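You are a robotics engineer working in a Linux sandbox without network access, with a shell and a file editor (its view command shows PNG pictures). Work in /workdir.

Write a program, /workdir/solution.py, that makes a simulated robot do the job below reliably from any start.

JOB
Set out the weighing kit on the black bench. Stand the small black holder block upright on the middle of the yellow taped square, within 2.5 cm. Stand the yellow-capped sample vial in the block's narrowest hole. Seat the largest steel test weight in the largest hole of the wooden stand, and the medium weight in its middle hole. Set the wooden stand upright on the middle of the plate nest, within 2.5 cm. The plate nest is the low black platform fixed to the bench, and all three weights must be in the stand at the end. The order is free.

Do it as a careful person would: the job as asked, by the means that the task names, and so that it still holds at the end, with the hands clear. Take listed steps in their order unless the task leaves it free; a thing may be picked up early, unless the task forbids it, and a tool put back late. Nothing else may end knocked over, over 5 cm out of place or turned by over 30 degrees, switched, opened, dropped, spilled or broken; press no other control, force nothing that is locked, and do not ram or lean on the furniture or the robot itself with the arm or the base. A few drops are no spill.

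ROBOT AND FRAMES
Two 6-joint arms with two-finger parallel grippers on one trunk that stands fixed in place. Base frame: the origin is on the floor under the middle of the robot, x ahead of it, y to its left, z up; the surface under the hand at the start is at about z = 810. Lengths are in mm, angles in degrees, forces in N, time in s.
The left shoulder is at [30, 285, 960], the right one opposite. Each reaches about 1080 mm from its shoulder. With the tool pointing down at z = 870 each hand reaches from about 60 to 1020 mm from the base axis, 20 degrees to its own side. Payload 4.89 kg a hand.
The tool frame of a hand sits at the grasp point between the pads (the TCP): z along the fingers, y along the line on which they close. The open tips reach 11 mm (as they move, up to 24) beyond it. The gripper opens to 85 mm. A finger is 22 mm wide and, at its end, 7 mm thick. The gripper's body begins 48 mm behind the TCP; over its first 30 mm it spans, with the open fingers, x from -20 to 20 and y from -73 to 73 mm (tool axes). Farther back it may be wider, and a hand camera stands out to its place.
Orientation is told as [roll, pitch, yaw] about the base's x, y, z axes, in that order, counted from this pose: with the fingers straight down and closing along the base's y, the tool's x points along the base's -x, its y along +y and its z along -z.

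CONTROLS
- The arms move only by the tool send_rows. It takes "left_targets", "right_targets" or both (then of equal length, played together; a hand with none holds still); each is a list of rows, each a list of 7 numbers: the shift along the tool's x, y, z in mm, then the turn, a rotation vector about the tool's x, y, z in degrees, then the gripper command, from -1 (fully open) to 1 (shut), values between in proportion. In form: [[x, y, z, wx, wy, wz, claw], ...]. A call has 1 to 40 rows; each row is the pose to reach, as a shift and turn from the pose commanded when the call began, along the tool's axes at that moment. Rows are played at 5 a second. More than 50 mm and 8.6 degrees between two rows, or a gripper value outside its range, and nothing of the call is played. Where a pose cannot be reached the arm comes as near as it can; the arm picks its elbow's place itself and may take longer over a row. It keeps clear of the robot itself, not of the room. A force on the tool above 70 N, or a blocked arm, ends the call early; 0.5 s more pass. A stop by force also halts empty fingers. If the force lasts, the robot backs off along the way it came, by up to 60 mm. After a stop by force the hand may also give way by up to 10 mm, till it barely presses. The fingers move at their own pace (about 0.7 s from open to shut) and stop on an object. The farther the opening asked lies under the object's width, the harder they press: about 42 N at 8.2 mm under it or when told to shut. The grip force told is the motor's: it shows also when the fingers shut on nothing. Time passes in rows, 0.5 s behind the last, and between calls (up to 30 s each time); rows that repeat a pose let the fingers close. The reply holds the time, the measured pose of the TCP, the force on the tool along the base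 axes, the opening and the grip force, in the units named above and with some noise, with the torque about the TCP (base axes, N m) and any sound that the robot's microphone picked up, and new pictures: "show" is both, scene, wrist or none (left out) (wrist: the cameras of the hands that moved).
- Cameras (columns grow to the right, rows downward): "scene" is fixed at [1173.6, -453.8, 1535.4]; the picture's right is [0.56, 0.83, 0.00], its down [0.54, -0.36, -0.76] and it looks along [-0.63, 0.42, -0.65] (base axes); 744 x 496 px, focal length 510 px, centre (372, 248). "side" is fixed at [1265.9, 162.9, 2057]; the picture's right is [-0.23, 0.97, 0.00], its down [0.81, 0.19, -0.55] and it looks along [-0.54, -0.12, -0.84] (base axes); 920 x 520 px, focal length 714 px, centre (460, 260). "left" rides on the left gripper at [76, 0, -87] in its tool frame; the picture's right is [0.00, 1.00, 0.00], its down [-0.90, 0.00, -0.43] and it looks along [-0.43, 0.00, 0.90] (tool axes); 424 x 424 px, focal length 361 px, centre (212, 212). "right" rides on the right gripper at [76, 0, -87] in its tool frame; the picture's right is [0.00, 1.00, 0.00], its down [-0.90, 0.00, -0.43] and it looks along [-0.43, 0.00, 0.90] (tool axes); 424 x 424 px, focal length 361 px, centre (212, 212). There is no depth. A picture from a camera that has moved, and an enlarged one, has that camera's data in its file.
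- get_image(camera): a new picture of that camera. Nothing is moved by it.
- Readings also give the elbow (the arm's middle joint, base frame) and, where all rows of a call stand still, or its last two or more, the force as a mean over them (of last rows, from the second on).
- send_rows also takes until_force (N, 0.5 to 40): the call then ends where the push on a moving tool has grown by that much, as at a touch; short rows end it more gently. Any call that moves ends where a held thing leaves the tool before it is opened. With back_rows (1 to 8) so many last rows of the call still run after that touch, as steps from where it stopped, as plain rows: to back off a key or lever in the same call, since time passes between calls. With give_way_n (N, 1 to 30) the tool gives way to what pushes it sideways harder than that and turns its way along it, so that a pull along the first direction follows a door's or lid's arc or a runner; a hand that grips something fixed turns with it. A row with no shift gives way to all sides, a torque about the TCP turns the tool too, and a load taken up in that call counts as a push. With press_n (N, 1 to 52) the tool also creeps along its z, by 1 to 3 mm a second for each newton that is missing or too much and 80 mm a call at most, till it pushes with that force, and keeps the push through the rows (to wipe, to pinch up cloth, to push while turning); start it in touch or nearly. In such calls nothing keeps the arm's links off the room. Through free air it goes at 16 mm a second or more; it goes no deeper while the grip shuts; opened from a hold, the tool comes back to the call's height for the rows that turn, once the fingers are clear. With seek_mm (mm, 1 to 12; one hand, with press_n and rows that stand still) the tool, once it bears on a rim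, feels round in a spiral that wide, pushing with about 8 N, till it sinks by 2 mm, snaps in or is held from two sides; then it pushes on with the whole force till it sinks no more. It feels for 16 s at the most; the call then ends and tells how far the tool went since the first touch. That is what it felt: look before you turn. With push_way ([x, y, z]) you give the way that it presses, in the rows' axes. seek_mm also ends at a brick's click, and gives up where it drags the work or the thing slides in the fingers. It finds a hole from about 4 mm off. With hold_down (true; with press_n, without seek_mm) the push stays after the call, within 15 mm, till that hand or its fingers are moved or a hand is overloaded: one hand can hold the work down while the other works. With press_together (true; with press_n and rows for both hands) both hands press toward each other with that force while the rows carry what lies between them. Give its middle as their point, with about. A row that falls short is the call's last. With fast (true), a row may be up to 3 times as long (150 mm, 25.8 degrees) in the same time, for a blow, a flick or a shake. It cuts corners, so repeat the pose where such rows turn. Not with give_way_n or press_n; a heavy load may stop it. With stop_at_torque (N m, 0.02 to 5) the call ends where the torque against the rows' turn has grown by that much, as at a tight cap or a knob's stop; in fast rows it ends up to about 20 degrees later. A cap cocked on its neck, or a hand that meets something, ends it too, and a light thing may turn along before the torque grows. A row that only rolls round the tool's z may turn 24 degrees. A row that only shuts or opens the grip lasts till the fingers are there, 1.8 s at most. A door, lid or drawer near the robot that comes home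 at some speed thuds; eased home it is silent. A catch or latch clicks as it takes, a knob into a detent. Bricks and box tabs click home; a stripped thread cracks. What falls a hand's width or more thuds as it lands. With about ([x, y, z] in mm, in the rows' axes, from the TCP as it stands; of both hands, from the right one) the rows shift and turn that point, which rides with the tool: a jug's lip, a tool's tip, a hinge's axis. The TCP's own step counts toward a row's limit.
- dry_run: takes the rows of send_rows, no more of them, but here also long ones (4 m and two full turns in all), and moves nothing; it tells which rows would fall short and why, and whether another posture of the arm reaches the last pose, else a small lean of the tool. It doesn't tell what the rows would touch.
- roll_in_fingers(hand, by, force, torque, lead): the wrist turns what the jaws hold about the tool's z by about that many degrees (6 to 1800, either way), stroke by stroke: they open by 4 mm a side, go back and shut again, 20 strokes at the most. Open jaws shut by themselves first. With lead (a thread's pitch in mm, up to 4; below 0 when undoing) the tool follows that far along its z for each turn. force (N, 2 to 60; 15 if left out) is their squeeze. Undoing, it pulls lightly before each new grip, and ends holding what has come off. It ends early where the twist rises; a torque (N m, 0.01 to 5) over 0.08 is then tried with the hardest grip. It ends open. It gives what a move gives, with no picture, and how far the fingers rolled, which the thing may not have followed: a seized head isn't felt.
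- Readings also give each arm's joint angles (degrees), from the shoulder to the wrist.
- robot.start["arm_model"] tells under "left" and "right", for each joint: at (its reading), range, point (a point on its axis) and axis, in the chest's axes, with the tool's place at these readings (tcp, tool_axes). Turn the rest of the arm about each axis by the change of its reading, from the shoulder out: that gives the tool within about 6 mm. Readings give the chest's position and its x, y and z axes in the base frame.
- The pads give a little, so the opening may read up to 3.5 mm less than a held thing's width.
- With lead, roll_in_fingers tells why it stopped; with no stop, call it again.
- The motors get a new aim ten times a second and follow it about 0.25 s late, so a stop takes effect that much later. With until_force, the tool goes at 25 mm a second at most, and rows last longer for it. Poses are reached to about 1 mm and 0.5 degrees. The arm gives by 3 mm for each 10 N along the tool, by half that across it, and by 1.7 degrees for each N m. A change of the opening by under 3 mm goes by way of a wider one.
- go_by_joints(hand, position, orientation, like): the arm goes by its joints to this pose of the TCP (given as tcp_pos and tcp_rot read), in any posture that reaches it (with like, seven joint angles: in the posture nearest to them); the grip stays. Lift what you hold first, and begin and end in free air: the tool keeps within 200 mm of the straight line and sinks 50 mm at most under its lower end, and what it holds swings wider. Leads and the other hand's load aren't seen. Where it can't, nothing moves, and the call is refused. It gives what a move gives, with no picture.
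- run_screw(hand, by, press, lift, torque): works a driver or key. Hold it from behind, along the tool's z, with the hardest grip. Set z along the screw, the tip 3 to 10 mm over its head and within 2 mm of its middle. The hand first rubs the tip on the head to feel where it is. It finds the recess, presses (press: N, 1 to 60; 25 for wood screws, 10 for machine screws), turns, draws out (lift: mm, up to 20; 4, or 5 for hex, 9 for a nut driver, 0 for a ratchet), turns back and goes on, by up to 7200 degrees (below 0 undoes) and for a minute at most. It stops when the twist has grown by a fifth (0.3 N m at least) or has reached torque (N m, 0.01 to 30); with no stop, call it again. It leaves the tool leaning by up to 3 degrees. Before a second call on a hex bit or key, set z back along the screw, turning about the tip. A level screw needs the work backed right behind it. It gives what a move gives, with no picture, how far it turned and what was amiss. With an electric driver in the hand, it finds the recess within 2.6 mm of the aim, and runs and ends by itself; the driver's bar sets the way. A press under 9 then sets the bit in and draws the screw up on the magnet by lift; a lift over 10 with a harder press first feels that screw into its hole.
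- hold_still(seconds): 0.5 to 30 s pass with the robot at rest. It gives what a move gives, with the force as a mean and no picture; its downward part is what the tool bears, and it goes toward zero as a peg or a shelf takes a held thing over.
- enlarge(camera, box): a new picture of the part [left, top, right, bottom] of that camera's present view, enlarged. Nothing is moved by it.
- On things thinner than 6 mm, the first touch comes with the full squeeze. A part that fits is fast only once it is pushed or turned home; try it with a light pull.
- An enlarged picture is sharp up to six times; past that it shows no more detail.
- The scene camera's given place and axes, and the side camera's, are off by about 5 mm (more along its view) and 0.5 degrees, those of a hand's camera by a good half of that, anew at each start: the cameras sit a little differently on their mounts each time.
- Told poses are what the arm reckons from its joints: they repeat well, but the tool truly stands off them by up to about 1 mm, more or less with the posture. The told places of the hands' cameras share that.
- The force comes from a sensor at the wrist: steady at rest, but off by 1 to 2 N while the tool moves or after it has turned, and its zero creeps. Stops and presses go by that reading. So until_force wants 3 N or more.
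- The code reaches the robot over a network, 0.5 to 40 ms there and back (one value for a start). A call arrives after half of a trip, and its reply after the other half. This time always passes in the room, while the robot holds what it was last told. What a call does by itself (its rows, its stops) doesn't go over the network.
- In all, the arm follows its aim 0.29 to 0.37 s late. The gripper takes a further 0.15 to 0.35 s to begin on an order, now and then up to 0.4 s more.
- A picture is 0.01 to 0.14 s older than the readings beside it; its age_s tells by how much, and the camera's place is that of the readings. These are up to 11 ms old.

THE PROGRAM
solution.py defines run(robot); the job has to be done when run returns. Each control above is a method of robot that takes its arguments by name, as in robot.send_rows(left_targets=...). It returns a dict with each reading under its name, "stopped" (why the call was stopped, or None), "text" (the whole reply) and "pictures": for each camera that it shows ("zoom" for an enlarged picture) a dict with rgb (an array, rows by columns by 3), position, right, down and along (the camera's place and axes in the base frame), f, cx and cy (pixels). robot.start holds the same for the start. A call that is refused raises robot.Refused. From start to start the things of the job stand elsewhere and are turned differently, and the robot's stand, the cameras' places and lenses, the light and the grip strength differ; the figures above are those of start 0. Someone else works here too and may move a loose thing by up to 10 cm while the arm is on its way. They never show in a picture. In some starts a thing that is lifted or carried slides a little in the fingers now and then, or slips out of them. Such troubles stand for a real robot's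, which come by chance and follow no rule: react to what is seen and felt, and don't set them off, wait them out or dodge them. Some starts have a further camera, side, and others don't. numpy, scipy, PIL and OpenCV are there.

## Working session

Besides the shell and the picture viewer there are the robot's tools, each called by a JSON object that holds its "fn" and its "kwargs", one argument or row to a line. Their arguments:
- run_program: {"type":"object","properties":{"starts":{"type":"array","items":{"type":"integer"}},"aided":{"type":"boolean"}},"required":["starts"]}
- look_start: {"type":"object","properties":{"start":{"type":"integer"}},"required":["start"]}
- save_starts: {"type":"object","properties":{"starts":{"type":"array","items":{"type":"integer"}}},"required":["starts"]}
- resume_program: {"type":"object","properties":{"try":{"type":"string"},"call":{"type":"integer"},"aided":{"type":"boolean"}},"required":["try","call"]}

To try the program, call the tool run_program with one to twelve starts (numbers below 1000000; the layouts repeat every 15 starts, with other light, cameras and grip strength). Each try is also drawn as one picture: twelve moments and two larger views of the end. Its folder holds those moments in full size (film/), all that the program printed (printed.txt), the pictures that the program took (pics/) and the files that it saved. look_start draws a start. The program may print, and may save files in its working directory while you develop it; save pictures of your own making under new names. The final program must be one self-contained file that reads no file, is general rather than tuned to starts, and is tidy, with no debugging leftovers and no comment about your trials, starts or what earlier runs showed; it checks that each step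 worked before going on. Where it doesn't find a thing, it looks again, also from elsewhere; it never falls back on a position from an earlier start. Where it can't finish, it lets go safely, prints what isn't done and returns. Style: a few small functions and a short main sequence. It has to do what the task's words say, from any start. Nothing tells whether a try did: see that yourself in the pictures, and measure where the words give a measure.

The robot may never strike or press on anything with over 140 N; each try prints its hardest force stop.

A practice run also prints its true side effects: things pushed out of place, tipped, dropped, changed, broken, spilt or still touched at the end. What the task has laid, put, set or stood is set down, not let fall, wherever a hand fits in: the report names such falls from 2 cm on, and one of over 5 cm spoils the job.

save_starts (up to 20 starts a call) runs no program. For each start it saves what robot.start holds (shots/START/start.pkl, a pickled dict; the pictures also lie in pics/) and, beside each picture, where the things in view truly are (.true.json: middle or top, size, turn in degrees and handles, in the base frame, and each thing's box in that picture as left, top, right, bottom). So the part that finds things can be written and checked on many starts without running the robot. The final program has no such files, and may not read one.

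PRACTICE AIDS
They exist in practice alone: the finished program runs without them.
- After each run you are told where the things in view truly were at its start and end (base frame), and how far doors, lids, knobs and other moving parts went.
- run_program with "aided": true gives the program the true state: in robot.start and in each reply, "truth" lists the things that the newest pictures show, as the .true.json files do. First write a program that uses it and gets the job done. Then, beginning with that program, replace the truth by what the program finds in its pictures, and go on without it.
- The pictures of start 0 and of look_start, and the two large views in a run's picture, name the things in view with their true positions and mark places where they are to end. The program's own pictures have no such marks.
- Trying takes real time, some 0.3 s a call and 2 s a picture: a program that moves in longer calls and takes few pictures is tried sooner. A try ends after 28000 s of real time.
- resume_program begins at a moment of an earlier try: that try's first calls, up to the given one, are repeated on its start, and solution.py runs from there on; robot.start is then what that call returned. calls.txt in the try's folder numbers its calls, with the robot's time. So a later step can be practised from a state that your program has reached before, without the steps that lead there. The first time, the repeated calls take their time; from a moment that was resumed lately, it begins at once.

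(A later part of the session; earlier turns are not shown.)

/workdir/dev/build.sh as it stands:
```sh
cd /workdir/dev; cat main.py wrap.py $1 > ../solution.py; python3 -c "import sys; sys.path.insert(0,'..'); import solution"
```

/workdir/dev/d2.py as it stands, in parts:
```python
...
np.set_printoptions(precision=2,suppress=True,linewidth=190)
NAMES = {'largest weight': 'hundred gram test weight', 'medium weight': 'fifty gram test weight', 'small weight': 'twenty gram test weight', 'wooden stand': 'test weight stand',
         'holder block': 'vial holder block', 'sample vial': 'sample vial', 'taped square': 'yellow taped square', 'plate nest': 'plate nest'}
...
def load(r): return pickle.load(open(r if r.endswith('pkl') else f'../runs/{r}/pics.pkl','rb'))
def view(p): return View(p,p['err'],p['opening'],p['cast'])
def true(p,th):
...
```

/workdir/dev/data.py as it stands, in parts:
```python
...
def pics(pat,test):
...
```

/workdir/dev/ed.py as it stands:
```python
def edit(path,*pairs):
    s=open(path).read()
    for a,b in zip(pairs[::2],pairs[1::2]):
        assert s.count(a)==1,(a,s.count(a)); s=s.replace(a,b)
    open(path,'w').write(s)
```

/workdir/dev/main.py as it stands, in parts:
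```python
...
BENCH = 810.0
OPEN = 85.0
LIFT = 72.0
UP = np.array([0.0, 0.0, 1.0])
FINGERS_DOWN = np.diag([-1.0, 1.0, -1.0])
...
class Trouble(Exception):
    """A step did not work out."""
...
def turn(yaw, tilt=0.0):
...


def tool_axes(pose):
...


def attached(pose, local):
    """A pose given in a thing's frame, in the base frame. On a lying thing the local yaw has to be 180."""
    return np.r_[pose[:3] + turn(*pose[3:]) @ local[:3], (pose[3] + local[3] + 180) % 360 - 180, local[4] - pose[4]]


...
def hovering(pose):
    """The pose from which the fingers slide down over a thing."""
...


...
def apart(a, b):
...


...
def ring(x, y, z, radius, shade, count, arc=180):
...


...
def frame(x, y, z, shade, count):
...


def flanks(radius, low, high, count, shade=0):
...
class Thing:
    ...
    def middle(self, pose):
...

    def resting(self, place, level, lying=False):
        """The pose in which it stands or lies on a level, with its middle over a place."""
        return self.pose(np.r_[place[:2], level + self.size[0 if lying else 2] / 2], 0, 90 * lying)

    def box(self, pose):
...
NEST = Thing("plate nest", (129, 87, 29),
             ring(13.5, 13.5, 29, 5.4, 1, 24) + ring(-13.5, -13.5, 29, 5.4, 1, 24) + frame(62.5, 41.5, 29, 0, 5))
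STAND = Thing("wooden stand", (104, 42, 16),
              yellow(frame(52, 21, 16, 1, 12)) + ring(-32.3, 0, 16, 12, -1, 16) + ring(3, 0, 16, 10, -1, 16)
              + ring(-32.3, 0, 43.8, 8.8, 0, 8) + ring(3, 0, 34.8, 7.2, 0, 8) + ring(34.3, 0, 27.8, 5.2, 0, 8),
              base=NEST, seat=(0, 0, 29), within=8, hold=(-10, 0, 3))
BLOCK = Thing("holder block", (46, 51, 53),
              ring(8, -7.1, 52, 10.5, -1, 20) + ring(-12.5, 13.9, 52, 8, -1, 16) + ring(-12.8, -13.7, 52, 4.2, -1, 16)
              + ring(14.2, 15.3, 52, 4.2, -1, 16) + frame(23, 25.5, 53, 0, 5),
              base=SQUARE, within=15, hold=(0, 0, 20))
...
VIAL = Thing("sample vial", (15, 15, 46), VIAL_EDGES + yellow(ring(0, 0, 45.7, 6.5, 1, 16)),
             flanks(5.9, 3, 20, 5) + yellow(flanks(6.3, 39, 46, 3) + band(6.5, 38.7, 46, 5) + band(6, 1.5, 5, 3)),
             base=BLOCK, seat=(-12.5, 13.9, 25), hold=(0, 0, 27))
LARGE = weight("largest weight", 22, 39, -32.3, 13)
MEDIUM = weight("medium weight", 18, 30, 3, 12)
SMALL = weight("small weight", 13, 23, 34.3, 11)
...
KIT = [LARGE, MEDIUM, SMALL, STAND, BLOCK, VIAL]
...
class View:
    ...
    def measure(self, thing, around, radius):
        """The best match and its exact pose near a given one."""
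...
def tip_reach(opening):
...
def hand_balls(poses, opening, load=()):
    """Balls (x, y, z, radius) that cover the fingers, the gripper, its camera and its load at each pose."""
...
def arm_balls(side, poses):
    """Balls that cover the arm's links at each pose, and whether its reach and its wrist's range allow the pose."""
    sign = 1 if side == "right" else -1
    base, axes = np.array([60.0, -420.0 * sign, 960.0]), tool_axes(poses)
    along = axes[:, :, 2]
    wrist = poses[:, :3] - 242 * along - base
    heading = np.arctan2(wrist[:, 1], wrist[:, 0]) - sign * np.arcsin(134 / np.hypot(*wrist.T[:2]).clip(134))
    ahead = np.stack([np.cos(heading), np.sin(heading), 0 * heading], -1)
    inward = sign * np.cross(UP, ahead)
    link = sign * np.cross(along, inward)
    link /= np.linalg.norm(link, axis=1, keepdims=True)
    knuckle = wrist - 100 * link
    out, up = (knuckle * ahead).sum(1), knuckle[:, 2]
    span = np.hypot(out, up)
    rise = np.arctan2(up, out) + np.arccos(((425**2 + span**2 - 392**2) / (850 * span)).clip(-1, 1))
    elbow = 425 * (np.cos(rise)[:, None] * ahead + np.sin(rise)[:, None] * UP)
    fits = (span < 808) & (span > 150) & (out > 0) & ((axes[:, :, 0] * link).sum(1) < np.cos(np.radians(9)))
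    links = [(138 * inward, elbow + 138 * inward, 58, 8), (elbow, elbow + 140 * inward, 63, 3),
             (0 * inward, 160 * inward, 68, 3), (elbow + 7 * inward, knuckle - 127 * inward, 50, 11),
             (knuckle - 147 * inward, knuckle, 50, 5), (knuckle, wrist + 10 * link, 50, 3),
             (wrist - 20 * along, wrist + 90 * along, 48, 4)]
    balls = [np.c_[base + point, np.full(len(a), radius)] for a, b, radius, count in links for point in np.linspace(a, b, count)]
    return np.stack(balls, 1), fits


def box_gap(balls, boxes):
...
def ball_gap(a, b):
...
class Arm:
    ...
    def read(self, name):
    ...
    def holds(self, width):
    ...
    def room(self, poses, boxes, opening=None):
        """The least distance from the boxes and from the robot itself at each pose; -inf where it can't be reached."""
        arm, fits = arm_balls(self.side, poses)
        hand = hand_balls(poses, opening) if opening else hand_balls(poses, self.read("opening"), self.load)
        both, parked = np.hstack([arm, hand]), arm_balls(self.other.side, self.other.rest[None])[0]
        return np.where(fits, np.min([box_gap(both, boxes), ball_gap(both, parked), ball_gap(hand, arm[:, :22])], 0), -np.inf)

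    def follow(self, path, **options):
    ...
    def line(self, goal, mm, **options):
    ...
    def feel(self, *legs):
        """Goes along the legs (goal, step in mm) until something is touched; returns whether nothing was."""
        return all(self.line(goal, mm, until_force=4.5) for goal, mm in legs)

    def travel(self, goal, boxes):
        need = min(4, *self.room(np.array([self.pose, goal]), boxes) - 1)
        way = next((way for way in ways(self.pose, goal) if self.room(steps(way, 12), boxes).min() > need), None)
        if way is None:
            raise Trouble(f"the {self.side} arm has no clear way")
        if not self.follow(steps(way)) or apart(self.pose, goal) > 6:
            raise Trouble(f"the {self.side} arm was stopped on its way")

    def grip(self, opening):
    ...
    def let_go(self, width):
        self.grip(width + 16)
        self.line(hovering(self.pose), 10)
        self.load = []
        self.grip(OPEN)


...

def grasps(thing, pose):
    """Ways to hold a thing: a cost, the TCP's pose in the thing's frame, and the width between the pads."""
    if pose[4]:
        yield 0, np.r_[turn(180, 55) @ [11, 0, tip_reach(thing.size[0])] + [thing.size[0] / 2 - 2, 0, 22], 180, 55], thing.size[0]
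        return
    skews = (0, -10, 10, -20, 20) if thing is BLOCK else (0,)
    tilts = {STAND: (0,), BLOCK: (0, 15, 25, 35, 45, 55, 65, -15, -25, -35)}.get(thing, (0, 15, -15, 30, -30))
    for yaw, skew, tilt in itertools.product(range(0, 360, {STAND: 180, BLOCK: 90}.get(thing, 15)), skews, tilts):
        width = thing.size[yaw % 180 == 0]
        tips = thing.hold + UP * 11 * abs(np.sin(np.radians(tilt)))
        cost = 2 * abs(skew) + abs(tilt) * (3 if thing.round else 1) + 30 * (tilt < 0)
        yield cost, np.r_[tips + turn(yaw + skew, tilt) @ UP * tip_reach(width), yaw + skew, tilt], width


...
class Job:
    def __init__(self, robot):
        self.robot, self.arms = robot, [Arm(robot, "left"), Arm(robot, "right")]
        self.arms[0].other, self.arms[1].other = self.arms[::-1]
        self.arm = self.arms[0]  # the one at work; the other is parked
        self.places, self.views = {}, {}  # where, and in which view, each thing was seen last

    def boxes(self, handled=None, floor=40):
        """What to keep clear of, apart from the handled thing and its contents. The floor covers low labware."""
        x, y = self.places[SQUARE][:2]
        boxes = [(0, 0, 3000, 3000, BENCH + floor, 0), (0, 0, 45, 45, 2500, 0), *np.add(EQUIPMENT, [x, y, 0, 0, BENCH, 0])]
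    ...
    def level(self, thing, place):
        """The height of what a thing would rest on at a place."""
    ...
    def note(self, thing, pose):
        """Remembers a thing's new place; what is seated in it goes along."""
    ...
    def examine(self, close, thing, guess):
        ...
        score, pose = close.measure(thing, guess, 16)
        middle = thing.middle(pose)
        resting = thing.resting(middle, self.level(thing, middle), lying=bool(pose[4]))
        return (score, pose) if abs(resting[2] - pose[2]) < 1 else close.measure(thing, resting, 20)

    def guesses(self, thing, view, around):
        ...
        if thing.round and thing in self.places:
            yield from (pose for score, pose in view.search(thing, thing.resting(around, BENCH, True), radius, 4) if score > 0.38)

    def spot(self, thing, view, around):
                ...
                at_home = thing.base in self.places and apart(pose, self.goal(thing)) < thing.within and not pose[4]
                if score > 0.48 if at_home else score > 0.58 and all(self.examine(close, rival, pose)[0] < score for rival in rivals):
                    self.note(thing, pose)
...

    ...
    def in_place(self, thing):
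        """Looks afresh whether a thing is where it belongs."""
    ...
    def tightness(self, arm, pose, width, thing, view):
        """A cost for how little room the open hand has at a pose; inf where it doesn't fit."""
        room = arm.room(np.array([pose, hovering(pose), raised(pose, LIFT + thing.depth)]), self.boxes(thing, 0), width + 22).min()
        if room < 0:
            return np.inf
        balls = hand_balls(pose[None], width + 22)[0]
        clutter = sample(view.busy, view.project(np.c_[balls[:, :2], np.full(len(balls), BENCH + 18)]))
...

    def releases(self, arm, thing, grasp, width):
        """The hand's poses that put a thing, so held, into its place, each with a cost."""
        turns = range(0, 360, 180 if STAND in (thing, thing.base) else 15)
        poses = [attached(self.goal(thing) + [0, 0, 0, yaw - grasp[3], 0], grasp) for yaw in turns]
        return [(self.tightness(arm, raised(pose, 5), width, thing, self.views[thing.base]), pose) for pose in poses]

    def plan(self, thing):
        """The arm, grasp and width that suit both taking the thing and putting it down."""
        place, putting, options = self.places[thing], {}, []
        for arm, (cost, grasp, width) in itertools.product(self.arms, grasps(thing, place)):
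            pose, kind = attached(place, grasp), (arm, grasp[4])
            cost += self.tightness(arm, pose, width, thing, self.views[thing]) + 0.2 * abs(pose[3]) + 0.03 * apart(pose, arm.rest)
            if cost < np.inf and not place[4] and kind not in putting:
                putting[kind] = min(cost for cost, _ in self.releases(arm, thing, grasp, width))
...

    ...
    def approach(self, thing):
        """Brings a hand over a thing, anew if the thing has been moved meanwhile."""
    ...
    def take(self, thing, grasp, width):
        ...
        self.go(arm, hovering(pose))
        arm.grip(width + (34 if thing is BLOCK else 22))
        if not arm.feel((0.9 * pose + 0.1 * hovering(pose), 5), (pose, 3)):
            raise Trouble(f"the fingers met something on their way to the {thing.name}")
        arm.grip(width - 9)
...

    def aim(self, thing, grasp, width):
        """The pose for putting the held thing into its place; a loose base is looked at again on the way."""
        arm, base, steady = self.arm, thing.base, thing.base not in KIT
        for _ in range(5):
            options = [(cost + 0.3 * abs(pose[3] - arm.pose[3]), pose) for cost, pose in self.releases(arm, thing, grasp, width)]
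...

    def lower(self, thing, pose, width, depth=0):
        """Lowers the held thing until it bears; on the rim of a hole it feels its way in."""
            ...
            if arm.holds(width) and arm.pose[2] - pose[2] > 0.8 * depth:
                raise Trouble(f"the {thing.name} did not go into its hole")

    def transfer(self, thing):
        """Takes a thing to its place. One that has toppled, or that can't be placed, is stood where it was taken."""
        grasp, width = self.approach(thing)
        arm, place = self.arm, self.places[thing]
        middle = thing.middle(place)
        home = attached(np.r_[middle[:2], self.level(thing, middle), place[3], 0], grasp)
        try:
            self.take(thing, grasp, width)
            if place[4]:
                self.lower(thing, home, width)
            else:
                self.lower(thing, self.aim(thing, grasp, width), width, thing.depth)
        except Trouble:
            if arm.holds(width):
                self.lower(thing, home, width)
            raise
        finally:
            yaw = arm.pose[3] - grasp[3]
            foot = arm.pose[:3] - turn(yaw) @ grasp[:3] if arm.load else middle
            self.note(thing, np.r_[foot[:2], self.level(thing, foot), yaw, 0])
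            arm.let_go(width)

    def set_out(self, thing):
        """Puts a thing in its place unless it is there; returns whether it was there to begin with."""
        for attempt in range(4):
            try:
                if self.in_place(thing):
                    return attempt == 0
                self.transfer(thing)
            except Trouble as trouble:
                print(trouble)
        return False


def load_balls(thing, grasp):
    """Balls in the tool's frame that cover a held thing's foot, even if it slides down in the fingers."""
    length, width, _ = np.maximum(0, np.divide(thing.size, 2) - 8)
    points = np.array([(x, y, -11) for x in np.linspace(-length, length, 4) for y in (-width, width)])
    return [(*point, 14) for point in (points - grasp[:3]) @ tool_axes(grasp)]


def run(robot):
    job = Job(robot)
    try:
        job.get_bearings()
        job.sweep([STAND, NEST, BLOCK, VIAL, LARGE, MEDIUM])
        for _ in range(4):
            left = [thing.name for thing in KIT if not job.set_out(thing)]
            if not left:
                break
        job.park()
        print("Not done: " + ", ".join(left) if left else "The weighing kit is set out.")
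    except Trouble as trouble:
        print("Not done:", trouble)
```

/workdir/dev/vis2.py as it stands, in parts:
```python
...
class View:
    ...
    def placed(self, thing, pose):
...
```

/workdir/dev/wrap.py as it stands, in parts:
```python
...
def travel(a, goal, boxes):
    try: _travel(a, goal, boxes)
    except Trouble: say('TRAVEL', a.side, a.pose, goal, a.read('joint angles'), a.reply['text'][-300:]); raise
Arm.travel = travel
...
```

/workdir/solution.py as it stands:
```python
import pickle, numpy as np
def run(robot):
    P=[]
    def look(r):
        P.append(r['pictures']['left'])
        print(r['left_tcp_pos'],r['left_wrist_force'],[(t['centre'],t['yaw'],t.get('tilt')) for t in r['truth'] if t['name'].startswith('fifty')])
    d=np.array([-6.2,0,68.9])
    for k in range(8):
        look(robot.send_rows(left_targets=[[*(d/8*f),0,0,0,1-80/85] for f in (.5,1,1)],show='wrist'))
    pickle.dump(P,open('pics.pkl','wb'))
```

{"fn": "resume_program", "kwargs": {
  "try": "010_start1",
  "call": 123,
  "aided": true
}}

```text
start 1: the program ran to its end; ended at 198 s after 8 calls; force stops 0; side effects: none; picture: runs/013_start1/film.png
truly, at the start (base frame, mm): vial holder block middle [864.0, -151.0, 836.0], turned 40.0 degrees; yellow taped square top [492.0, -10.0, 810.0], turned -90.0 degrees; sample vial middle [499.0, -196.0, 833.0], turned -35.0 degrees; holder block narrow hole top [846.0, -149.0, 835.0], turned 40.0 degrees; hundred gram test weight middle [425.0, -70.0, 829.0], turned -21.0 degrees; 100 gram hole of the stand top [272.0, 24.0, 816.0], turned -90.0 degrees; fifty gram test weight middle [351.0, 152.0, 825.0], turned 88.0 degrees; 50 gram hole of the stand top [272.0, -11.0, 816.0], turned -90.0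 degrees; test weight stand middle [272.0, -8.0, 818.0], turned -90.0 degrees; plate nest top [734.0, 154.0, 839.0], turned -90.0 degrees; sample vial middle [535.0, 291.0, 836.0], turned -71.0 degrees; sample vial middle [535.0, 331.0, 836.0], turned -102.0 degrees; vial rack middle [505.0, 281.0, 824.0], turned -90.0 degrees; sample vial middle [475.0, 331.0, 836.0], turned -104.0 degrees; front clamp jaw middle [830.0, 163.0, 925.0], slid to -1.1 (shut -1.0, open 3.0); clamp valve middle [655.0, 468.0, 862.0], turned to 0.0 degrees (shut 0.0, open 90.0)
truly, at the end (base frame, mm): vial holder block middle [864.0, -151.0, 836.0], turned 40.0 degrees; yellow taped square top [492.0, -10.0, 810.0], turned -90.0 degrees; sample vial middle [499.0, -196.0, 833.0], turned -35.0 degrees; holder block narrow hole top [846.0, -149.0, 835.0], turned 40.0 degrees; hundred gram test weight middle [271.0, 25.0, 835.0], turned 68.0 degrees; 100 gram hole of the stand top [271.0, 24.0, 816.0], turned -90.0 degrees; fifty gram test weight middle [309.0, 188.0, 819.0], turned -108.0 degrees; 50 gram hole of the stand top [272.0, -11.0, 816.0], turned -90.0 degrees; test weight stand middle [272.0, -8.0, 818.0], turned -90.0 degrees; plate nest top [734.0, 154.0, 839.0], turned -90.0 degrees; twenty gram test weight middle [272.0, -42.0, 827.0], turned -90.0 degrees; microplate lid middle [492.0, 111.0, 823.0], turned -90.0 degrees; microplate middle [492.0, 111.0, 817.0], turned -90.0 degrees; vial rack middle [505.0, 281.0, 824.0], turned -90.0 degrees; sample vial middle [475.0, 331.0, 836.0], turned -104.0 degrees; sample vial middle [535.0, 291.0, 836.0], turned -71.0 degrees
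truly, parts that move: front clamp jaw slides from -1 (shut) to 3 (open) mm: -1.1 at the start, -1.1 to -1.1 on the way, -1.1 at the end; clamp valve turns from 0 (shut) to 90 (open) degrees: 0 at the start, 0 to 0 on the way, 0 at the end
[283.1, 126.2, 891.1] [-1.3, -1.3, 1.3] [([324.0, 118.0, 819.0], 80.0, 90)]
[289.0, 125.6, 885.1] [-1.3, -1.1, 1.7] [([324.0, 118.0, 819.0], 80.0, 90)]
[294.0, 124.5, 878.0] [-1.8, -1.2, 1.2] [([309.0, 188.0, 819.0], -108.0, 90)]
[299.7, 123.7, 871.6] [-1.4, -0.5, 1.5] [([309.0, 188.0, 819.0], -108.0, 90)]
[305.6, 123.0, 865.0] [-1.5, -0.5, 1.0] [([309.0, 188.0, 819.0], -108.0, 90)]
[311.2, 121.2, 858.7] [-1.4, -0.7, 2.3] [([309.0, 188.0, 819.0], -108.0, 90)]
[316.5, 120.4, 852.4] [-1.5, -0.5, 1.6] [([309.0, 188.0, 819.0], -108.0, 90)]
[322.2, 119.4, 845.7] [-1.6, -0.9, 1.8] [([309.0, 188.0, 819.0], -108.0, 90)]
```

```bash
cd /workdir/dev; cat > t1.py <<'EOF'
from d2 import *
import collections
A=collections.defaultdict(list)
def variants(w):
    radius,height=w.size[0]/2,w.size[2]; shoulder=.76*height
    return [w,replace(w,edges=ring(0,0,height-1.2,.8*radius,1,16)+ring(0,0,shoulder,radius,0,20,120)),
      replace(w,edges=ring(0,0,height-1.2,.8*radius,0,16)+ring(0,0,shoulder,radius,0,20,120)),
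      replace(w,edges=ring(0,0,height-1.2,.8*radius,1,16)),
      replace(w,edges=ring(0,0,height-1.2,.8*radius,1,24)+ring(0,0,shoulder,radius,0,20,120)+ ring(0, 0, 0.5, radius, 0, 4, 80) + flanks(radius, 0, shoulder, 4)),
      ]
for r in sorted(glob.glob('../runs/010*/pics.pkl')):
    P=load(r); n=collections.Counter()
    for i,p in enumerate(P):
        if p['tag']=='wooden stand':
            v=view(p); s,pose=v.measure(STAND,p['guess'],16)
            if s<0.55: continue
            for w in (LARGE,MEDIUM,SMALL):
                g=attached(pose,np.r_[w.seat,0,0]); 
                try: t=true(p,w)
                except KeyError: continue
                A[w.name,bool(apart(t,g)<5)].append([v.measure(x,g,2)[0] for x in variants(w)])
for k,v in sorted(A.items()): v=np.array(v); print(k,len(v),v.min(0),np.median(v,0),v.max(0))
EOF
python3 t1.py
```

```text
('largest weight', False) 12 [0.11 0.06 0.01 0.05 0.17] [0.18 0.25 0.31 0.18 0.29] [0.35 0.7  0.81 0.3  0.64]
('largest weight', True) 68 [0.55 0.65 0.78 0.51 0.65] [0.65 0.79 0.87 0.73 0.77] [0.79 0.92 0.94 0.95 0.9 ]
('medium weight', False) 35 [0.14 0.06 0.04 0.03 0.16] [0.25 0.62 0.67 0.18 0.56] [0.33 0.69 0.8  0.41 0.67]
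('medium weight', True) 45 [0.57 0.66 0.72 0.5  0.62] [0.66 0.78 0.85 0.69 0.75] [0.79 0.89 0.93 0.89 0.87]
('small weight', True) 80 [0.48 0.6  0.71 0.39 0.58] [0.66 0.72 0.82 0.56 0.7 ] [0.79 0.85 0.93 0.84 0.79]
```

```bash
cd /workdir; grep "^\[9[0-5] " runs/010_start1/printed.txt | tr -s ' '; grep "^\[1[67][0-9] " runs/010_start5/printed.txt | grep small | tr -s ' '; grep -h "force on the tool changed\|LOWERED\|sank" runs/010_start{1,5}/printed.txt | tr -s ' ' | cut -c1-140
```

```text
[90 134s] pic 52 largest weight 0.44 [271.7 24.6 816. 0. 0. ]
[91 134s] pic 53 largest weight 0.33 [259.9 -28.3 837. 269.9 90. ]
[92 134s] pic 54 largest weight 0.35 [259.9 -28.4 837. 269.9 90. ]
[92 134s] spot largest weight NO true [271. 25. 816. 68. 0.]
[95 138s] pic 56 largest weight 0.69 [270.4 24.9 816. 0. 0. ]
[95 138s] spot largest weight [270.4 24.9 816. 0. 0. ] true [271. 25. 816. 68. 0.]
[172 284s] pic 83 small weight 0.54 [367. 120.9 826. 0. 0. ]
[173 284s] pic 84 small weight 0.21 [357.3 48.3 810. 0. 0. ]
[174 284s] pic 85 small weight 0.37 [354.8 197.1 826. 0. 0. ]
[174 284s] spot small weight NO true [368. 114. 816. -90. 0.]
[177 288s] pic 87 small weight 0.86 [368.1 113.9 816. 0. 0. ]
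[177 288s] spot small weight [368.1 113.9 816. 0. 0. ] true [368. 114. 816. -90. 0.]
[82 124s] stop: stopped in row 5 (right hand): the force on the tool changed by as much as was asked; the commanded 
[83 128s] stop: stopped in row 3 (right hand): it sank and bears again, or is held from two sides; the commanded pos
[83 128s] LOWERED largest weight off [ 0.2 -0.6 0.5] open 22.0 36.2 F [ 0.3 -1.2 -0.3] true [271. 25. 816. 68. 0.]
[174 282s] stop: stopped in row 6 (left hand): the force on the tool changed by as much as was asked; the commanded p
[174 282s] LOWERED wooden stand off [ 0. -0.4 0.5] open 42.0 31.5 F [-0.5 -0.2 0.5] true [736. 152. 839. -90. 0.]
[195 323s] LOWERED holder block off [-0.1 -0.8 72.3] open 37.2 0.2 F [-0.6 0.3 0. ] true [510. -17. 810. 45. 0.]
[230 386s] stop: stopped in row 5 (right hand): the force on the tool changed by as much as was asked; the commanded 
[230 386s] LOWERED holder block off [-0.2 0.5 0.7] open 46.0 36.1 F [ 0. -0.1 1.5] true [492. -10. 810. 45. 0.]
[255 422s] stop: stopped in row 6 (right hand): the force on the tool changed by as much as was asked; the commanded 
[256 439s] stop: stopped in row 3 (right hand): it sank and bears again, or is held from two sides; the commanded pos
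[256 439s] LOWERED sample vial off [-0. 0.1 0.6] open 14.4 25.2 F [-0.3 -0.4 0.8] true [474. -9. 836. -34. 0.]
[118 199s] stop: stopped in row 6 (right hand): the force on the tool changed by as much as was asked; the commanded 
[118 199s] LOWERED largest weight off [-0.3 0.2 -0.5] open 22.0 26.2 F [-0.3 0.2 0.6] true [ 453. 100. 810. -103. 0.]
[140 241s] stop: stopped in row 11 (left hand): the force on the tool changed by as much as was asked; the commanded 
[140 241s] LOWERED largest weight off [ 0.6 -0.4 0.4] open 21.7 31.6 F [0. 0.7 1. ] true [368. 180. 816. -13. 1.]
[161 278s] stop: stopped in row 12 (left hand): the force on the tool changed by as much as was asked; the commanded 
[161 278s] LOWERED medium weight off [ 0.1 0.5 -0.5] open 17.7 26.6 F [ 0.1 -0.4 1. ] true [368. 145. 816. -77. 0.]
[192 317s] stop: stopped in row 6 (left hand): the force on the tool changed by as much as was asked; the commanded p
[192 317s] LOWERED wooden stand off [-0.2 -0.1 -0.1] open 41.9 25.8 F [ 0.6 0.3 -3. ] true [735. 352. 839. -91. 0.]
[213 352s] stop: stopped in row 3 (left hand): the force on the tool changed by as much as was asked; the commanded p
[213 352s] LOWERED holder block off [-0.2 -0.3 8.3] open 50.8 26.8 F [ 0.9 -0.6 0.4] true [492. 188. 810. 135. 2.]
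[239 396s] stop: stopped in row 6 (right hand): the force on the tool changed by as much as was asked; the commanded 
[240 404s] stop: stopped in row 3 (right hand): it sank and bears again, or is held from two sides; the commanded pos
[240 404s] LOWERED sample vial off [-2.4 -0.8 0.5] open 14.3 25.2 F [-1. -0.2 0.4] true [491. 167. 836. -50. 2.]
```

```bash
cd /workdir/dev; cp main.py main_v1.py; python3 - <<'EOF'
from ed import edit
edit('main.py',
'''LIFT = 72.0
''','''SLACK = 16.0
LIFT = 72.0
''',
'''    """A pose given in a thing's frame, in the base frame. On a lying thing the local yaw has to be 180."""
    return np.r_[pose[:3] + turn(*pose[3:]) @ local[:3], (pose[3] + local[3] + 180) % 360 - 180, local[4] - pose[4]]
''','''    """A pose that is told from a thing's foot and yaw, in the base frame."""
    return np.r_[pose[:3] + turn(pose[3]) @ local[:3], (pose[3] + local[3] + 180) % 360 - 180, local[4]]
''',
'''and whether its reach and its wrist's range allow the pose."""''','''and how much is left of its reach (mm) or of its wrist's range (degrees)."""''',
'''    fits = (span < 808) & (span > 150) & (out > 0) & ((axes[:, :, 0] * link).sum(1) < np.cos(np.radians(9)))
''','''    roll = np.degrees(np.arccos(-(axes[:, :, 0] * link).sum(1).clip(-1, 1)))
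''',
'''    return np.stack(balls, 1), fits
''','''    return np.stack(balls, 1), np.min([812 - span, span - 150, out, 173 - roll], 0)
''',
'''        arm, fits = arm_balls(self.side, poses)''','''        arm, spare = arm_balls(self.side, poses)''',
'''        return np.where(fits, np.min([box_gap(both, boxes), ball_gap(both, parked), ball_gap(hand, arm[:, :22])], 0), -np.inf)
''','''        gaps = [box_gap(both, boxes), ball_gap(both, parked), ball_gap(hand, arm[:, :22]), spare - 5]
        return np.where(spare > 0, np.min(gaps, 0), -np.inf)
''',
'''        """Goes along the legs (goal, step in mm) until something is touched; returns whether nothing was."""
        return all(self.line(goal, mm, until_force=4.5) for goal, mm in legs)
''','''        """Goes along the legs (goal, step in mm) until a touch is felt twice; returns whether the way was free."""
        return all(any(self.line(goal, mm, until_force=4.5) for _ in range(2)) for goal, mm in legs)
''',
'''            raise Trouble(f"the {self.side} arm was stopped on its way")''','''            raise Trouble(self.reply["stopped"] or f"the {self.side} arm fell short")''',
'self.grip(width + 16)','self.grip(width + SLACK)',
'''def grasps(thing, pose):
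    """Ways to hold a thing: a cost, the TCP's pose in the thing's frame, and the width between the pads."""
    if pose[4]:
        yield 0, np.r_[turn(180, 55) @ [11, 0, tip_reach(thing.size[0])] + [thing.size[0] / 2 - 2, 0, 22], 180, 55], thing.size[0]
        return
''','''def lying_grasps(thing):
    """Ways to hold a toppled thing: aslant, so that it can be tipped upright, or from above, to lay it where it can."""
    width, _, length = thing.size
    yield 0, np.r_[[22, 0, 2 - width / 2] + turn(180, -35) @ [11, 0, tip_reach(width)], 180, -35], width
    for yaw, between in ((0, width), (180, width), (90, length), (270, length)):
        yield 200 + between, np.r_[(length if yaw % 180 else 0.8 * length) / 2, 0, 2 - width / 2 + tip_reach(between), yaw, 0], between


def upright_grasps(thing):
    """Ways to hold a thing: a cost, the TCP's pose from the thing's foot, and the width between the pads."""
''',
'''        self.places, self.views = {}, {}  # where, and in which view, each thing was seen last
''','''        self.places, self.views = {}, {}  # where, and in which view, each thing was seen last
        self.origins = {}  # the place on the bench from which each thing was taken, with a view of it
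        self.blocked = []  # poses that the fingers could not get to
        self.moves = 0
''',
'self.boxes(thing, 0), width + 22).min()','self.boxes(thing, 0), width + SLACK).min()',
'hand_balls(pose[None], width + 22)','hand_balls(pose[None], width + SLACK)',
'''        """The hand's poses that put a thing, so held, into its place, each with a cost."""
''','''        """The hand's poses that put a thing, so held, into its place, each with a cost."""
        if self.places[thing][4]:
            return list(self.rightings(arm, thing, grasp, width))
''',
'''    def plan(self, thing):''','''    def rightings(self, arm, thing, grasp, width):
        """The same for a toppled thing: it is stood up where it came from, or laid there ready for that."""
        origin, view = self.origins.get(thing, (thing.middle(self.places[thing]), self.views[thing]))
        _, aslant, _ = next(lying_grasps(thing))
        for yaw in range(0, 360, 15):
            if grasp[4]:
                poses = [attached(thing.resting(origin, BENCH, yaw), np.r_[turn(0, -90) @ grasp[:3], 180, grasp[4] + 90])]
            else:
                poses = [attached(thing.resting(origin, BENCH, yaw, 90), local) for local in (grasp, aslant)]
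            yield sum(self.tightness(arm, pose, width, thing, view) for pose in poses), poses[0]

    def plan(self, thing):''',
'''itertools.product(self.arms, grasps(thing, place)):
            pose, kind = attached(place, grasp), (arm, grasp[4])
''','''itertools.product(self.arms, (lying_grasps if place[4] else upright_grasps)(thing)):
            pose, kind = attached(place, grasp), (arm, grasp[4])
            cost += 300 * sum(apart(pose, tried) < 25 and abs(np.sin(np.radians(pose[3] - tried[3]))) < 0.6 for tried in self.blocked)
''',
'if cost < np.inf and not place[4] and kind','if cost < np.inf and kind',
'''    def resting(self, place, level, lying=False):
        """The pose in which it stands or lies on a level, with its middle over a place."""
        return self.pose(np.r_[place[:2], level + self.size[0 if lying else 2] / 2], 0, 90 * lying)
''','''    def resting(self, place, level, yaw=0, tilt=0):
        """The pose in which it stands or lies on a level, with its middle over a place."""
        return self.pose(np.r_[place[:2], level + self.size[0 if tilt else 2] / 2], yaw, tilt)
''',
'self.level(thing, middle), lying=bool(pose[4]))','self.level(thing, middle), *pose[3:])',
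'thing.resting(around, BENCH, True)','thing.resting(around, BENCH, tilt=90)',
'if score > 0.48 if at_home','if score > 0.44 if at_home',
'''        arm.grip(width + (34 if thing is BLOCK else 22))
        if not arm.feel((0.9 * pose + 0.1 * hovering(pose), 5), (pose, 3)):
''','''        arm.grip(width + SLACK * (2 if thing is BLOCK else 1))
        if not arm.feel((0.9 * pose + 0.1 * hovering(pose), 5), (pose, 3)):
            self.blocked.append(pose)
''',
'''thing.base, thing.base not in KIT
''','''thing.base, thing.base not in KIT or self.places[thing][4]
''',
'''                raise Trouble(f"the {thing.name} did not go into its hole")
''','''                raise Trouble(f"the {thing.name} did not go into its hole")
        if not arm.holds(width):
            raise Trouble(f"the {thing.name} slipped out")
''')
s=open('main.py').read()
a=s.index('    def transfer('); b=s.index('def load_balls')
s=s[:a]+'''    def transfer(self, thing):
        """Takes a thing to its place, or back to where it was if it can't be placed."""
        grasp, width = self.approach(thing)
        arm, place = self.arm, self.places[thing]
        self.moves += 1
        if place[2] == BENCH:
            self.origins[thing] = place, self.views[thing]
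        try:
            self.take(thing, grasp, width)
            self.lower(thing, self.aim(thing, grasp, width), width, 0 if place[4] else thing.depth)
        except Trouble:
            if arm.holds(width):
                self.lower(thing, attached(place, grasp), width)
            raise
        finally:
            if arm.load:
                yaw = arm.pose[3] - grasp[3]
                foot = arm.pose[:3] - tool_axes(arm.pose) @ (grasp[:3] @ tool_axes(grasp))
                self.note(thing, thing.resting(foot, self.level(thing, foot), yaw))
            arm.let_go(width)

    def set_out(self, thing):
        """Puts a thing in its place unless it is there; returns whether it is there in the end."""
        set_down = True
        try:
            for _ in range(10):
                if self.in_place(thing) and (set_down or thing.round):
                    return True
                set_down = attempt(self.transfer, thing)
        except Trouble as trouble:
            print(trouble)
        return False


def attempt(step, *arguments):
    try:
        step(*arguments)
        return True
    except Trouble as trouble:
        print(trouble)
        return False


'''+s[b:]
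a=s.index('def run(')
s=s[:a]+'''def run(robot):
    job, left = Job(robot), KIT
    if attempt(job.get_bearings):
        attempt(job.sweep, [STAND, NEST, BLOCK, VIAL, LARGE, MEDIUM])
        for _ in range(4):
            job.moves = 0
            left = [thing for thing in KIT if not job.set_out(thing)]
            if not job.moves:
                break
        attempt(job.park)
    print("Not in place: " + ", ".join(thing.name for thing in left) if left else "The weighing kit is set out.")
'''
open('main.py','w').write(s)
edit('wrap.py',"a.reply['text'][-300:]","[l for l in a.reply['text'].split(chr(10)) if 'reach' in l]")
EOF
sh build.sh
```

```text
(no output)
```

{"fn": "run_program", "kwargs": {
  "starts": [1,6,7,8,9,10],
  "aided": true
}}

```text
start 1: the program ran to its end; ended at 333 s after 228 calls; force stops 0; side effects: none; picture: runs/014_start1/film.png
truly, at the start (base frame, mm): vial holder block middle [864.0, -151.0, 836.0], turned 40.0 degrees; yellow taped square top [492.0, -10.0, 810.0], turned -90.0 degrees; sample vial middle [499.0, -196.0, 833.0], turned -35.0 degrees; holder block narrow hole top [846.0, -149.0, 835.0], turned 40.0 degrees; hundred gram test weight middle [425.0, -70.0, 829.0], turned -21.0 degrees; 100 gram hole of the stand top [272.0, 24.0, 816.0], turned -90.0 degrees; fifty gram test weight middle [351.0, 152.0, 825.0], turned 88.0 degrees; 50 gram hole of the stand top [272.0, -11.0, 816.0], turned -90.0 degrees; test weight stand middle [272.0, -8.0, 818.0], turned -90.0 degrees; plate nest top [734.0, 154.0, 839.0], turned -90.0 degrees; sample vial middle [535.0, 291.0, 836.0], turned -71.0 degrees; sample vial middle [535.0, 331.0, 836.0], turned -102.0 degrees; vial rack middle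 [505.0, 281.0, 824.0], turned -90.0 degrees; sample vial middle [475.0, 331.0, 836.0], turned -104.0 degrees; front clamp jaw middle [830.0, 163.0, 925.0], slid to -1.1 (shut -1.0, open 3.0); clamp valve middle [655.0, 468.0, 862.0], turned to 0.0 degrees (shut 0.0, open 90.0)
truly, at the end (base frame, mm): vial holder block middle [492.0, -10.0, 836.0], turned 30.0 degrees; yellow taped square top [492.0, -10.0, 810.0], turned -90.0 degrees; sample vial middle [474.0, -5.0, 858.0], turned -34.0 degrees; holder block narrow hole top [474.0, -5.0, 835.0], turned 30.0 degrees; hundred gram test weight middle [736.0, 184.0, 864.0], turned 69.0 degrees; 100 gram hole of the stand top [736.0, 184.0, 845.0], turned -90.0 degrees; fifty gram test weight middle [736.0, 149.0, 860.0], turned 179.0 degrees; 50 gram hole of the stand top [736.0, 149.0, 845.0], turned -90.0 degrees; test weight stand middle [736.0, 152.0, 847.0], turned -90.0 degrees; plate nest top [734.0, 154.0, 839.0], turned -90.0 degrees
truly, parts that move: front clamp jaw slides from -1 (shut) to 3 (open) mm: -1.1 at the start, -1.1 to -1.1 on the way, -1.1 at the end; clamp valve turns from 0 (shut) to 90 (open) degrees: 0 at the start, 0 to 0 on the way, 0 at the end; rear clamp jaw slides from -1 (shut) to 3 (open) mm: -1.1 at the start, -1.1 to -1.1 on the way, -1.1 at the end; emergency stop slides from 0 (shut) to 6 (open) mm: 0 at the start, 0 to 0 on the way, 0 at the end

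start 6: the program ran to its end; ended at 302 s after 216 calls; force stops 0; side effects: none; picture: runs/014_start6/film.png
truly, at the start (base frame, mm): vial holder block middle [890.0, 58.0, 836.0], turned -5.0 degrees; yellow taped square top [492.0, 40.0, 810.0], turned -90.0 degrees; sample vial middle [446.0, -12.0, 833.0], turned 93.0 degrees; holder block narrow hole top [879.0, 73.0, 835.0], turned -5.0 degrees; hundred gram test weight middle [363.0, -173.0, 829.0], turned 95.0 degrees; 100 gram hole of the stand top [318.0, 18.0, 816.0], turned -90.0 degrees; fifty gram test weight middle [295.0, 173.0, 825.0], turned 134.0 degrees; 50 gram hole of the stand top [318.0, -17.0, 816.0], turned -90.0 degrees; test weight stand middle [318.0, -14.0, 818.0], turned -90.0 degrees; plate nest top [734.0, 204.0, 839.0], turned -90.0 degrees; emergency stop middle [731.0, 515.0, 899.0], slid to 0.0 (shut 0.0, open 6.0); clamp valve middle [655.0, 518.0, 862.0], turned to 0.0 degrees (shut 0.0, open 90.0); sample vial middle [485.0, 370.0, 836.0], turned -71.0 degrees; sample vial middle [485.0, 410.0, 836.0], turned -102.0 degrees; front clamp jaw middle [830.0, 213.0, 925.0], slid to -1.1 (shut -1.0, open 3.0); glass vial middle [851.0, 213.0, 962.0], turned -60.0 degrees
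truly, at the end (base frame, mm): vial holder block middle [494.0, 40.0, 836.0], turned 15.0 degrees; yellow taped square top [492.0, 40.0, 810.0], turned -90.0 degrees; sample vial middle [478.0, 49.0, 858.0], turned 93.0 degrees; holder block narrow hole top [478.0, 50.0, 835.0], turned 15.0 degrees; hundred gram test weight middle [737.0, 235.0, 864.0], turned 4.0 degrees; 100 gram hole of the stand top [736.0, 234.0, 845.0], turned -91.0 degrees; fifty gram test weight middle [735.0, 200.0, 860.0], turned -144.0 degrees; 50 gram hole of the stand top [736.0, 199.0, 845.0], turned -91.0 degrees; test weight stand middle [736.0, 202.0, 847.0], turned -91.0 degrees; plate nest top [734.0, 204.0, 839.0], turned -90.0 degrees
truly, parts that move: emergency stop slides from 0 (shut) to 6 (open) mm: 0 at the start, 0 to 0 on the way, 0 at the end; clamp valve turns from 0 (shut) to 90 (open) degrees: 0 at the start, 0 to 0 on the way, 0 at the end; front clamp jaw slides from -1 (shut) to 3 (open) mm: -1.1 at the start, -1.1 to -1.1 on the way, -1.1 at the end; rear clamp jaw slides from -1 (shut) to 3 (open) mm: -1.1 at the start, -1.1 to -1.1 on the way, -1.1 at the end

start 7: the program ran to its end; ended at 291 s after 257 calls; force stops 0; side effects: none; picture: runs/014_start7/film.png
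truly, at the start (base frame, mm): vial holder block middle [1089.0, -440.0, 836.0], turned -92.0 degrees; yellow taped square top [492.0, -310.0, 810.0], turned -90.0 degrees; sample vial middle [608.0, -535.0, 833.0], turned -121.0 degrees; holder block narrow hole top [1103.0, -428.0, 835.0], turned -92.0 degrees; hundred gram test weight middle [444.0, -451.0, 829.0], turned 160.0 degrees; 100 gram hole of the stand top [281.0, -302.0, 816.0], turned -90.0 degrees; fifty gram test weight middle [266.0, -171.0, 825.0], turned -160.0 degrees; 50 gram hole of the stand top [281.0, -337.0, 816.0], turned -90.0 degrees; test weight stand middle [281.0, -334.0, 818.0], turned -90.0 degrees; plate nest top [734.0, -147.0, 839.0], turned -90.0 degrees; sample vial middle [448.0, 20.0, 836.0], turned -71.0 degrees; sample vial middle [448.0, 60.0, 836.0], turned -102.0 degrees; vial rack middle [418.0, 10.0, 824.0], turned -90.0 degrees; sample vial middle [388.0, 60.0, 836.0], turned -104.0 degrees; twenty gram test weight middle [281.0, -368.0, 827.0], turned -90.0 degrees; microplate lid middle [405.0, -160.0, 823.0], turned -90.0 degrees
truly, at the end (base frame, mm): vial holder block middle [496.0, -313.0, 836.0], turned -118.0 degrees; yellow taped square top [492.0, -310.0, 810.0], turned -90.0 degrees; sample vial middle [515.0, -308.0, 858.0], turned -121.0 degrees; holder block narrow hole top [514.0, -308.0, 835.0], turned -118.0 degrees; hundred gram test weight middle [282.0, -302.0, 835.0], turned 69.0 degrees; 100 gram hole of the stand top [281.0, -302.0, 816.0], turned -90.0 degrees; fifty gram test weight middle [282.0, -337.0, 831.0], turned 110.0 degrees; 50 gram hole of the stand top [281.0, -337.0, 816.0], turned -90.0 degrees; test weight stand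 middle [281.0, -334.0, 818.0], turned -90.0 degrees; plate nest top [734.0, -147.0, 839.0], turned -90.0 degrees
truly, parts that move: front clamp jaw slides from -1 (shut) to 3 (open) mm: -1.1 at the start, -1.1 to -1.1 on the way, -1.1 at the end; rear clamp jaw slides from -1 (shut) to 3 (open) mm: -1.1 at the start, -1.1 to -1.1 on the way, -1.1 at the end; emergency stop slides from 0 (shut) to 6 (open) mm: 0 at the start, 0 to 0 on the way, 0 at the end; clamp valve turns from 0 (shut) to 90 (open) degrees: 0 at the start, 0 to 0 on the way, 0 at the end; balance calibrate key slides from 0 (shut) to 2 (open) mm: -0 at the start, -0 to -0 on the way, -0 at the end; balance tare key slides from 0 (shut) to 2 (open) mm: -0 at the start, -0 to -0 on the way, -0 at the end

start 8: the program ran to its end; ended at 326 s after 235 calls; force stops 0; side effects: none; picture: runs/014_start8/film.png
truly, at the start (base frame, mm): vial holder block middle [943.0, -58.0, 836.0], turned 139.0 degrees; yellow taped square top [492.0, -60.0, 810.0], turned -90.0 degrees; sample vial middle [426.0, -86.0, 833.0], turned 88.0 degrees; holder block narrow hole top [944.0, -77.0, 835.0], turned 139.0 degrees; hundred gram test weight middle [340.0, -229.0, 829.0], turned 93.0 degrees; 100 gram hole of the stand top [212.0, -15.0, 816.0], turned -90.0 degrees; fifty gram test weight middle [210.0, 53.0, 825.0], turned -90.0 degrees; 50 gram hole of the stand top [212.0, -50.0, 816.0], turned -90.0 degrees; test weight stand middle [212.0, -47.0, 818.0], turned -90.0 degrees; plate nest top [735.0, 103.0, 839.0], turned -90.0 degrees; sample vial middle [505.0, 270.0, 836.0], turned -71.0 degrees; vial rack middle [475.0, 260.0, 824.0], turned -90.0 degrees; microplate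 lid middle [462.0, 90.0, 823.0], turned -90.0 degrees; sample vial middle [505.0, 310.0, 836.0], turned -102.0 degrees; microplate middle [462.0, 90.0, 817.0], turned -90.0 degrees; sample vial middle [445.0, 310.0, 836.0], turned -104.0 degrees
truly, at the end (base frame, mm): vial holder block middle [494.0, -59.0, 836.0], turned 179.0 degrees; yellow taped square top [492.0, -60.0, 810.0], turned -90.0 degrees; sample vial middle [506.0, -72.0, 858.0], turned 86.0 degrees; holder block narrow hole top [506.0, -73.0, 835.0], turned 179.0 degrees; hundred gram test weight middle [736.0, 135.0, 864.0], turned -177.0 degrees; 100 gram hole of the stand top [736.0, 134.0, 845.0], turned -90.0 degrees; fifty gram test weight middle [738.0, 99.0, 860.0], turned -150.0 degrees; 50 gram hole of the stand top [737.0, 99.0, 845.0], turned -90.0 degrees; test weight stand middle [737.0, 102.0, 847.0], turned -90.0 degrees; plate nest top [735.0, 103.0, 839.0], turned -90.0 degrees
truly, parts that move: front clamp jaw slides from -1 (shut) to 3 (open) mm: -1.1 at the start, -1.1 to -1.1 on the way, -1.1 at the end; rear clamp jaw slides from -1 (shut) to 3 (open) mm: -1.1 at the start, -1.1 to -1.1 on the way, -1.1 at the end; emergency stop slides from 0 (shut) to 6 (open) mm: 0 at the start, 0 to 0 on the way, 0 at the end

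start 9: the program ran to its end; ended at 418 s after 292 calls; force stops 0; side effects: none; picture: runs/014_start9/film.png
truly, at the start (base frame, mm): vial holder block middle [900.0, -156.0, 836.0], turned 11.0 degrees; yellow taped square top [492.0, -10.0, 810.0], turned -90.0 degrees; sample vial middle [623.0, -288.0, 833.0], turned -132.0 degrees; holder block narrow hole top [885.0, -145.0, 835.0], turned 11.0 degrees; hundred gram test weight middle [473.0, -110.0, 829.0], turned 95.0 degrees; 100 gram hole of the stand top [357.0, 25.0, 816.0], turned -90.0 degrees; fifty gram test weight middle [379.0, 199.0, 825.0], turned -115.0 degrees; 50 gram hole of the stand top [357.0, -10.0, 816.0], turned -90.0 degrees; test weight stand middle [357.0, -7.0, 818.0], turned -90.0 degrees; plate nest top [735.0, 153.0, 839.0], turned -90.0 degrees; microplate lid middle [463.0, 140.0, 823.0], turned -90.0 degrees; sample vial middle [506.0, 320.0, 836.0], turned -71.0 degrees; microplate middle [463.0, 140.0, 817.0], turned -90.0 degrees; front clamp jaw middle [830.0, 163.0, 925.0], slid to -1.1 (shut -1.0, open 3.0); vial rack middle [476.0, 310.0, 824.0], turned -90.0 degrees; glass vial middle [851.0, 163.0, 962.0], turned -60.0 degrees
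truly, at the end (base frame, mm): vial holder block middle [493.0, -12.0, 836.0], turned 28.0 degrees; yellow taped square top [492.0, -10.0, 810.0], turned -90.0 degrees; sample vial middle [475.0, -7.0, 858.0], turned -3.0 degrees; holder block narrow hole top [475.0, -6.0, 835.0], turned 28.0 degrees; hundred gram test weight middle [736.0, 183.0, 864.0], turned 8.0 degrees; 100 gram hole of the stand top [737.0, 184.0, 845.0], turned -90.0 degrees; fifty gram test weight middle [736.0, 148.0, 860.0], turned -25.0 degrees; 50 gram hole of the stand top [737.0, 149.0, 845.0], turned -90.0 degrees; test weight stand middle [737.0, 152.0, 847.0], turned -90.0 degrees; plate nest top [735.0, 153.0, 839.0], turned -90.0 degrees
truly, parts that move: front clamp jaw slides from -1 (shut) to 3 (open) mm: -1.1 at the start, -1.1 to -1.1 on the way, -1.1 at the end; rear clamp jaw slides from -1 (shut) to 3 (open) mm: -1.1 at the start, -1.1 to -1.1 on the way, -1.1 at the end; emergency stop slides from 0 (shut) to 6 (open) mm: 0 at the start, 0 to 0 on the way, 0 at the end

start 10: the program ran to its end; ended at 311 s after 222 calls; force stops 0; side effects: none; picture: runs/014_start10/film.png
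truly, at the start (base frame, mm): vial holder block middle [777.0, -94.0, 836.0], turned -124.0 degrees; yellow taped square top [492.0, -10.0, 810.0], turned -90.0 degrees; sample vial middle [383.0, -202.0, 833.0], turned 130.0 degrees; holder block narrow hole top [795.0, -91.0, 835.0], turned -124.0 degrees; hundred gram test weight middle [329.0, -183.0, 829.0], turned -166.0 degrees; 100 gram hole of the stand top [285.0, 67.0, 816.0], turned -90.0 degrees; fifty gram test weight middle [240.0, 158.0, 825.0], turned 0.0 degrees; 50 gram hole of the stand top [285.0, 32.0, 816.0], turned -90.0 degrees; test weight stand middle [285.0, 35.0, 818.0], turned -90.0 degrees; plate nest top [735.0, 153.0, 839.0], turned -90.0 degrees; glass vial middle [851.0, 163.0, 962.0], turned -60.0 degrees; front clamp jaw middle [830.0, 163.0, 925.0], slid to -1.1 (shut -1.0, open 3.0); rear clamp jaw middle [873.0, 163.0, 925.0], slid to -1.1 (shut -1.0, open 3.0); vial clamp module middle [858.0, 163.0, 875.0], turned -90.0 degrees; emergency stop middle [731.0, 465.0, 899.0], slid to 0.0 (shut 0.0, open 6.0); sample vial middle [464.0, 320.0, 836.0], turned -71.0 degrees
truly, at the end (base frame, mm): vial holder block middle [491.0, -8.0, 836.0], turned -136.0 degrees; yellow taped square top [492.0, -10.0, 810.0], turned -90.0 degrees; sample vial middle [509.0, -9.0, 858.0], turned 129.0 degrees; holder block narrow hole top [509.0, -9.0, 835.0], turned -136.0 degrees; hundred gram test weight middle [738.0, 186.0, 864.0], turned -76.0 degrees; 100 gram hole of the stand top [737.0, 185.0, 845.0], turned -90.0 degrees; fifty gram test weight middle [738.0, 150.0, 860.0], turned -46.0 degrees; 50 gram hole of the stand top [737.0, 150.0, 845.0], turned -90.0 degrees;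 test weight stand middle [737.0, 153.0, 847.0], turned -90.0 degrees; plate nest top [735.0, 153.0, 839.0], turned -90.0 degrees
truly, parts that move: front clamp jaw slides from -1 (shut) to 3 (open) mm: -1.1 at the start, -1.1 to -1.1 on the way, -1.1 at the end; rear clamp jaw slides from -1 (shut) to 3 (open) mm: -1.1 at the start, -1.1 to -1.1 on the way, -1.1 at the end; emergency stop slides from 0 (shut) to 6 (open) mm: 0 at the start, 0 to 0 on the way, 0 at the end
```

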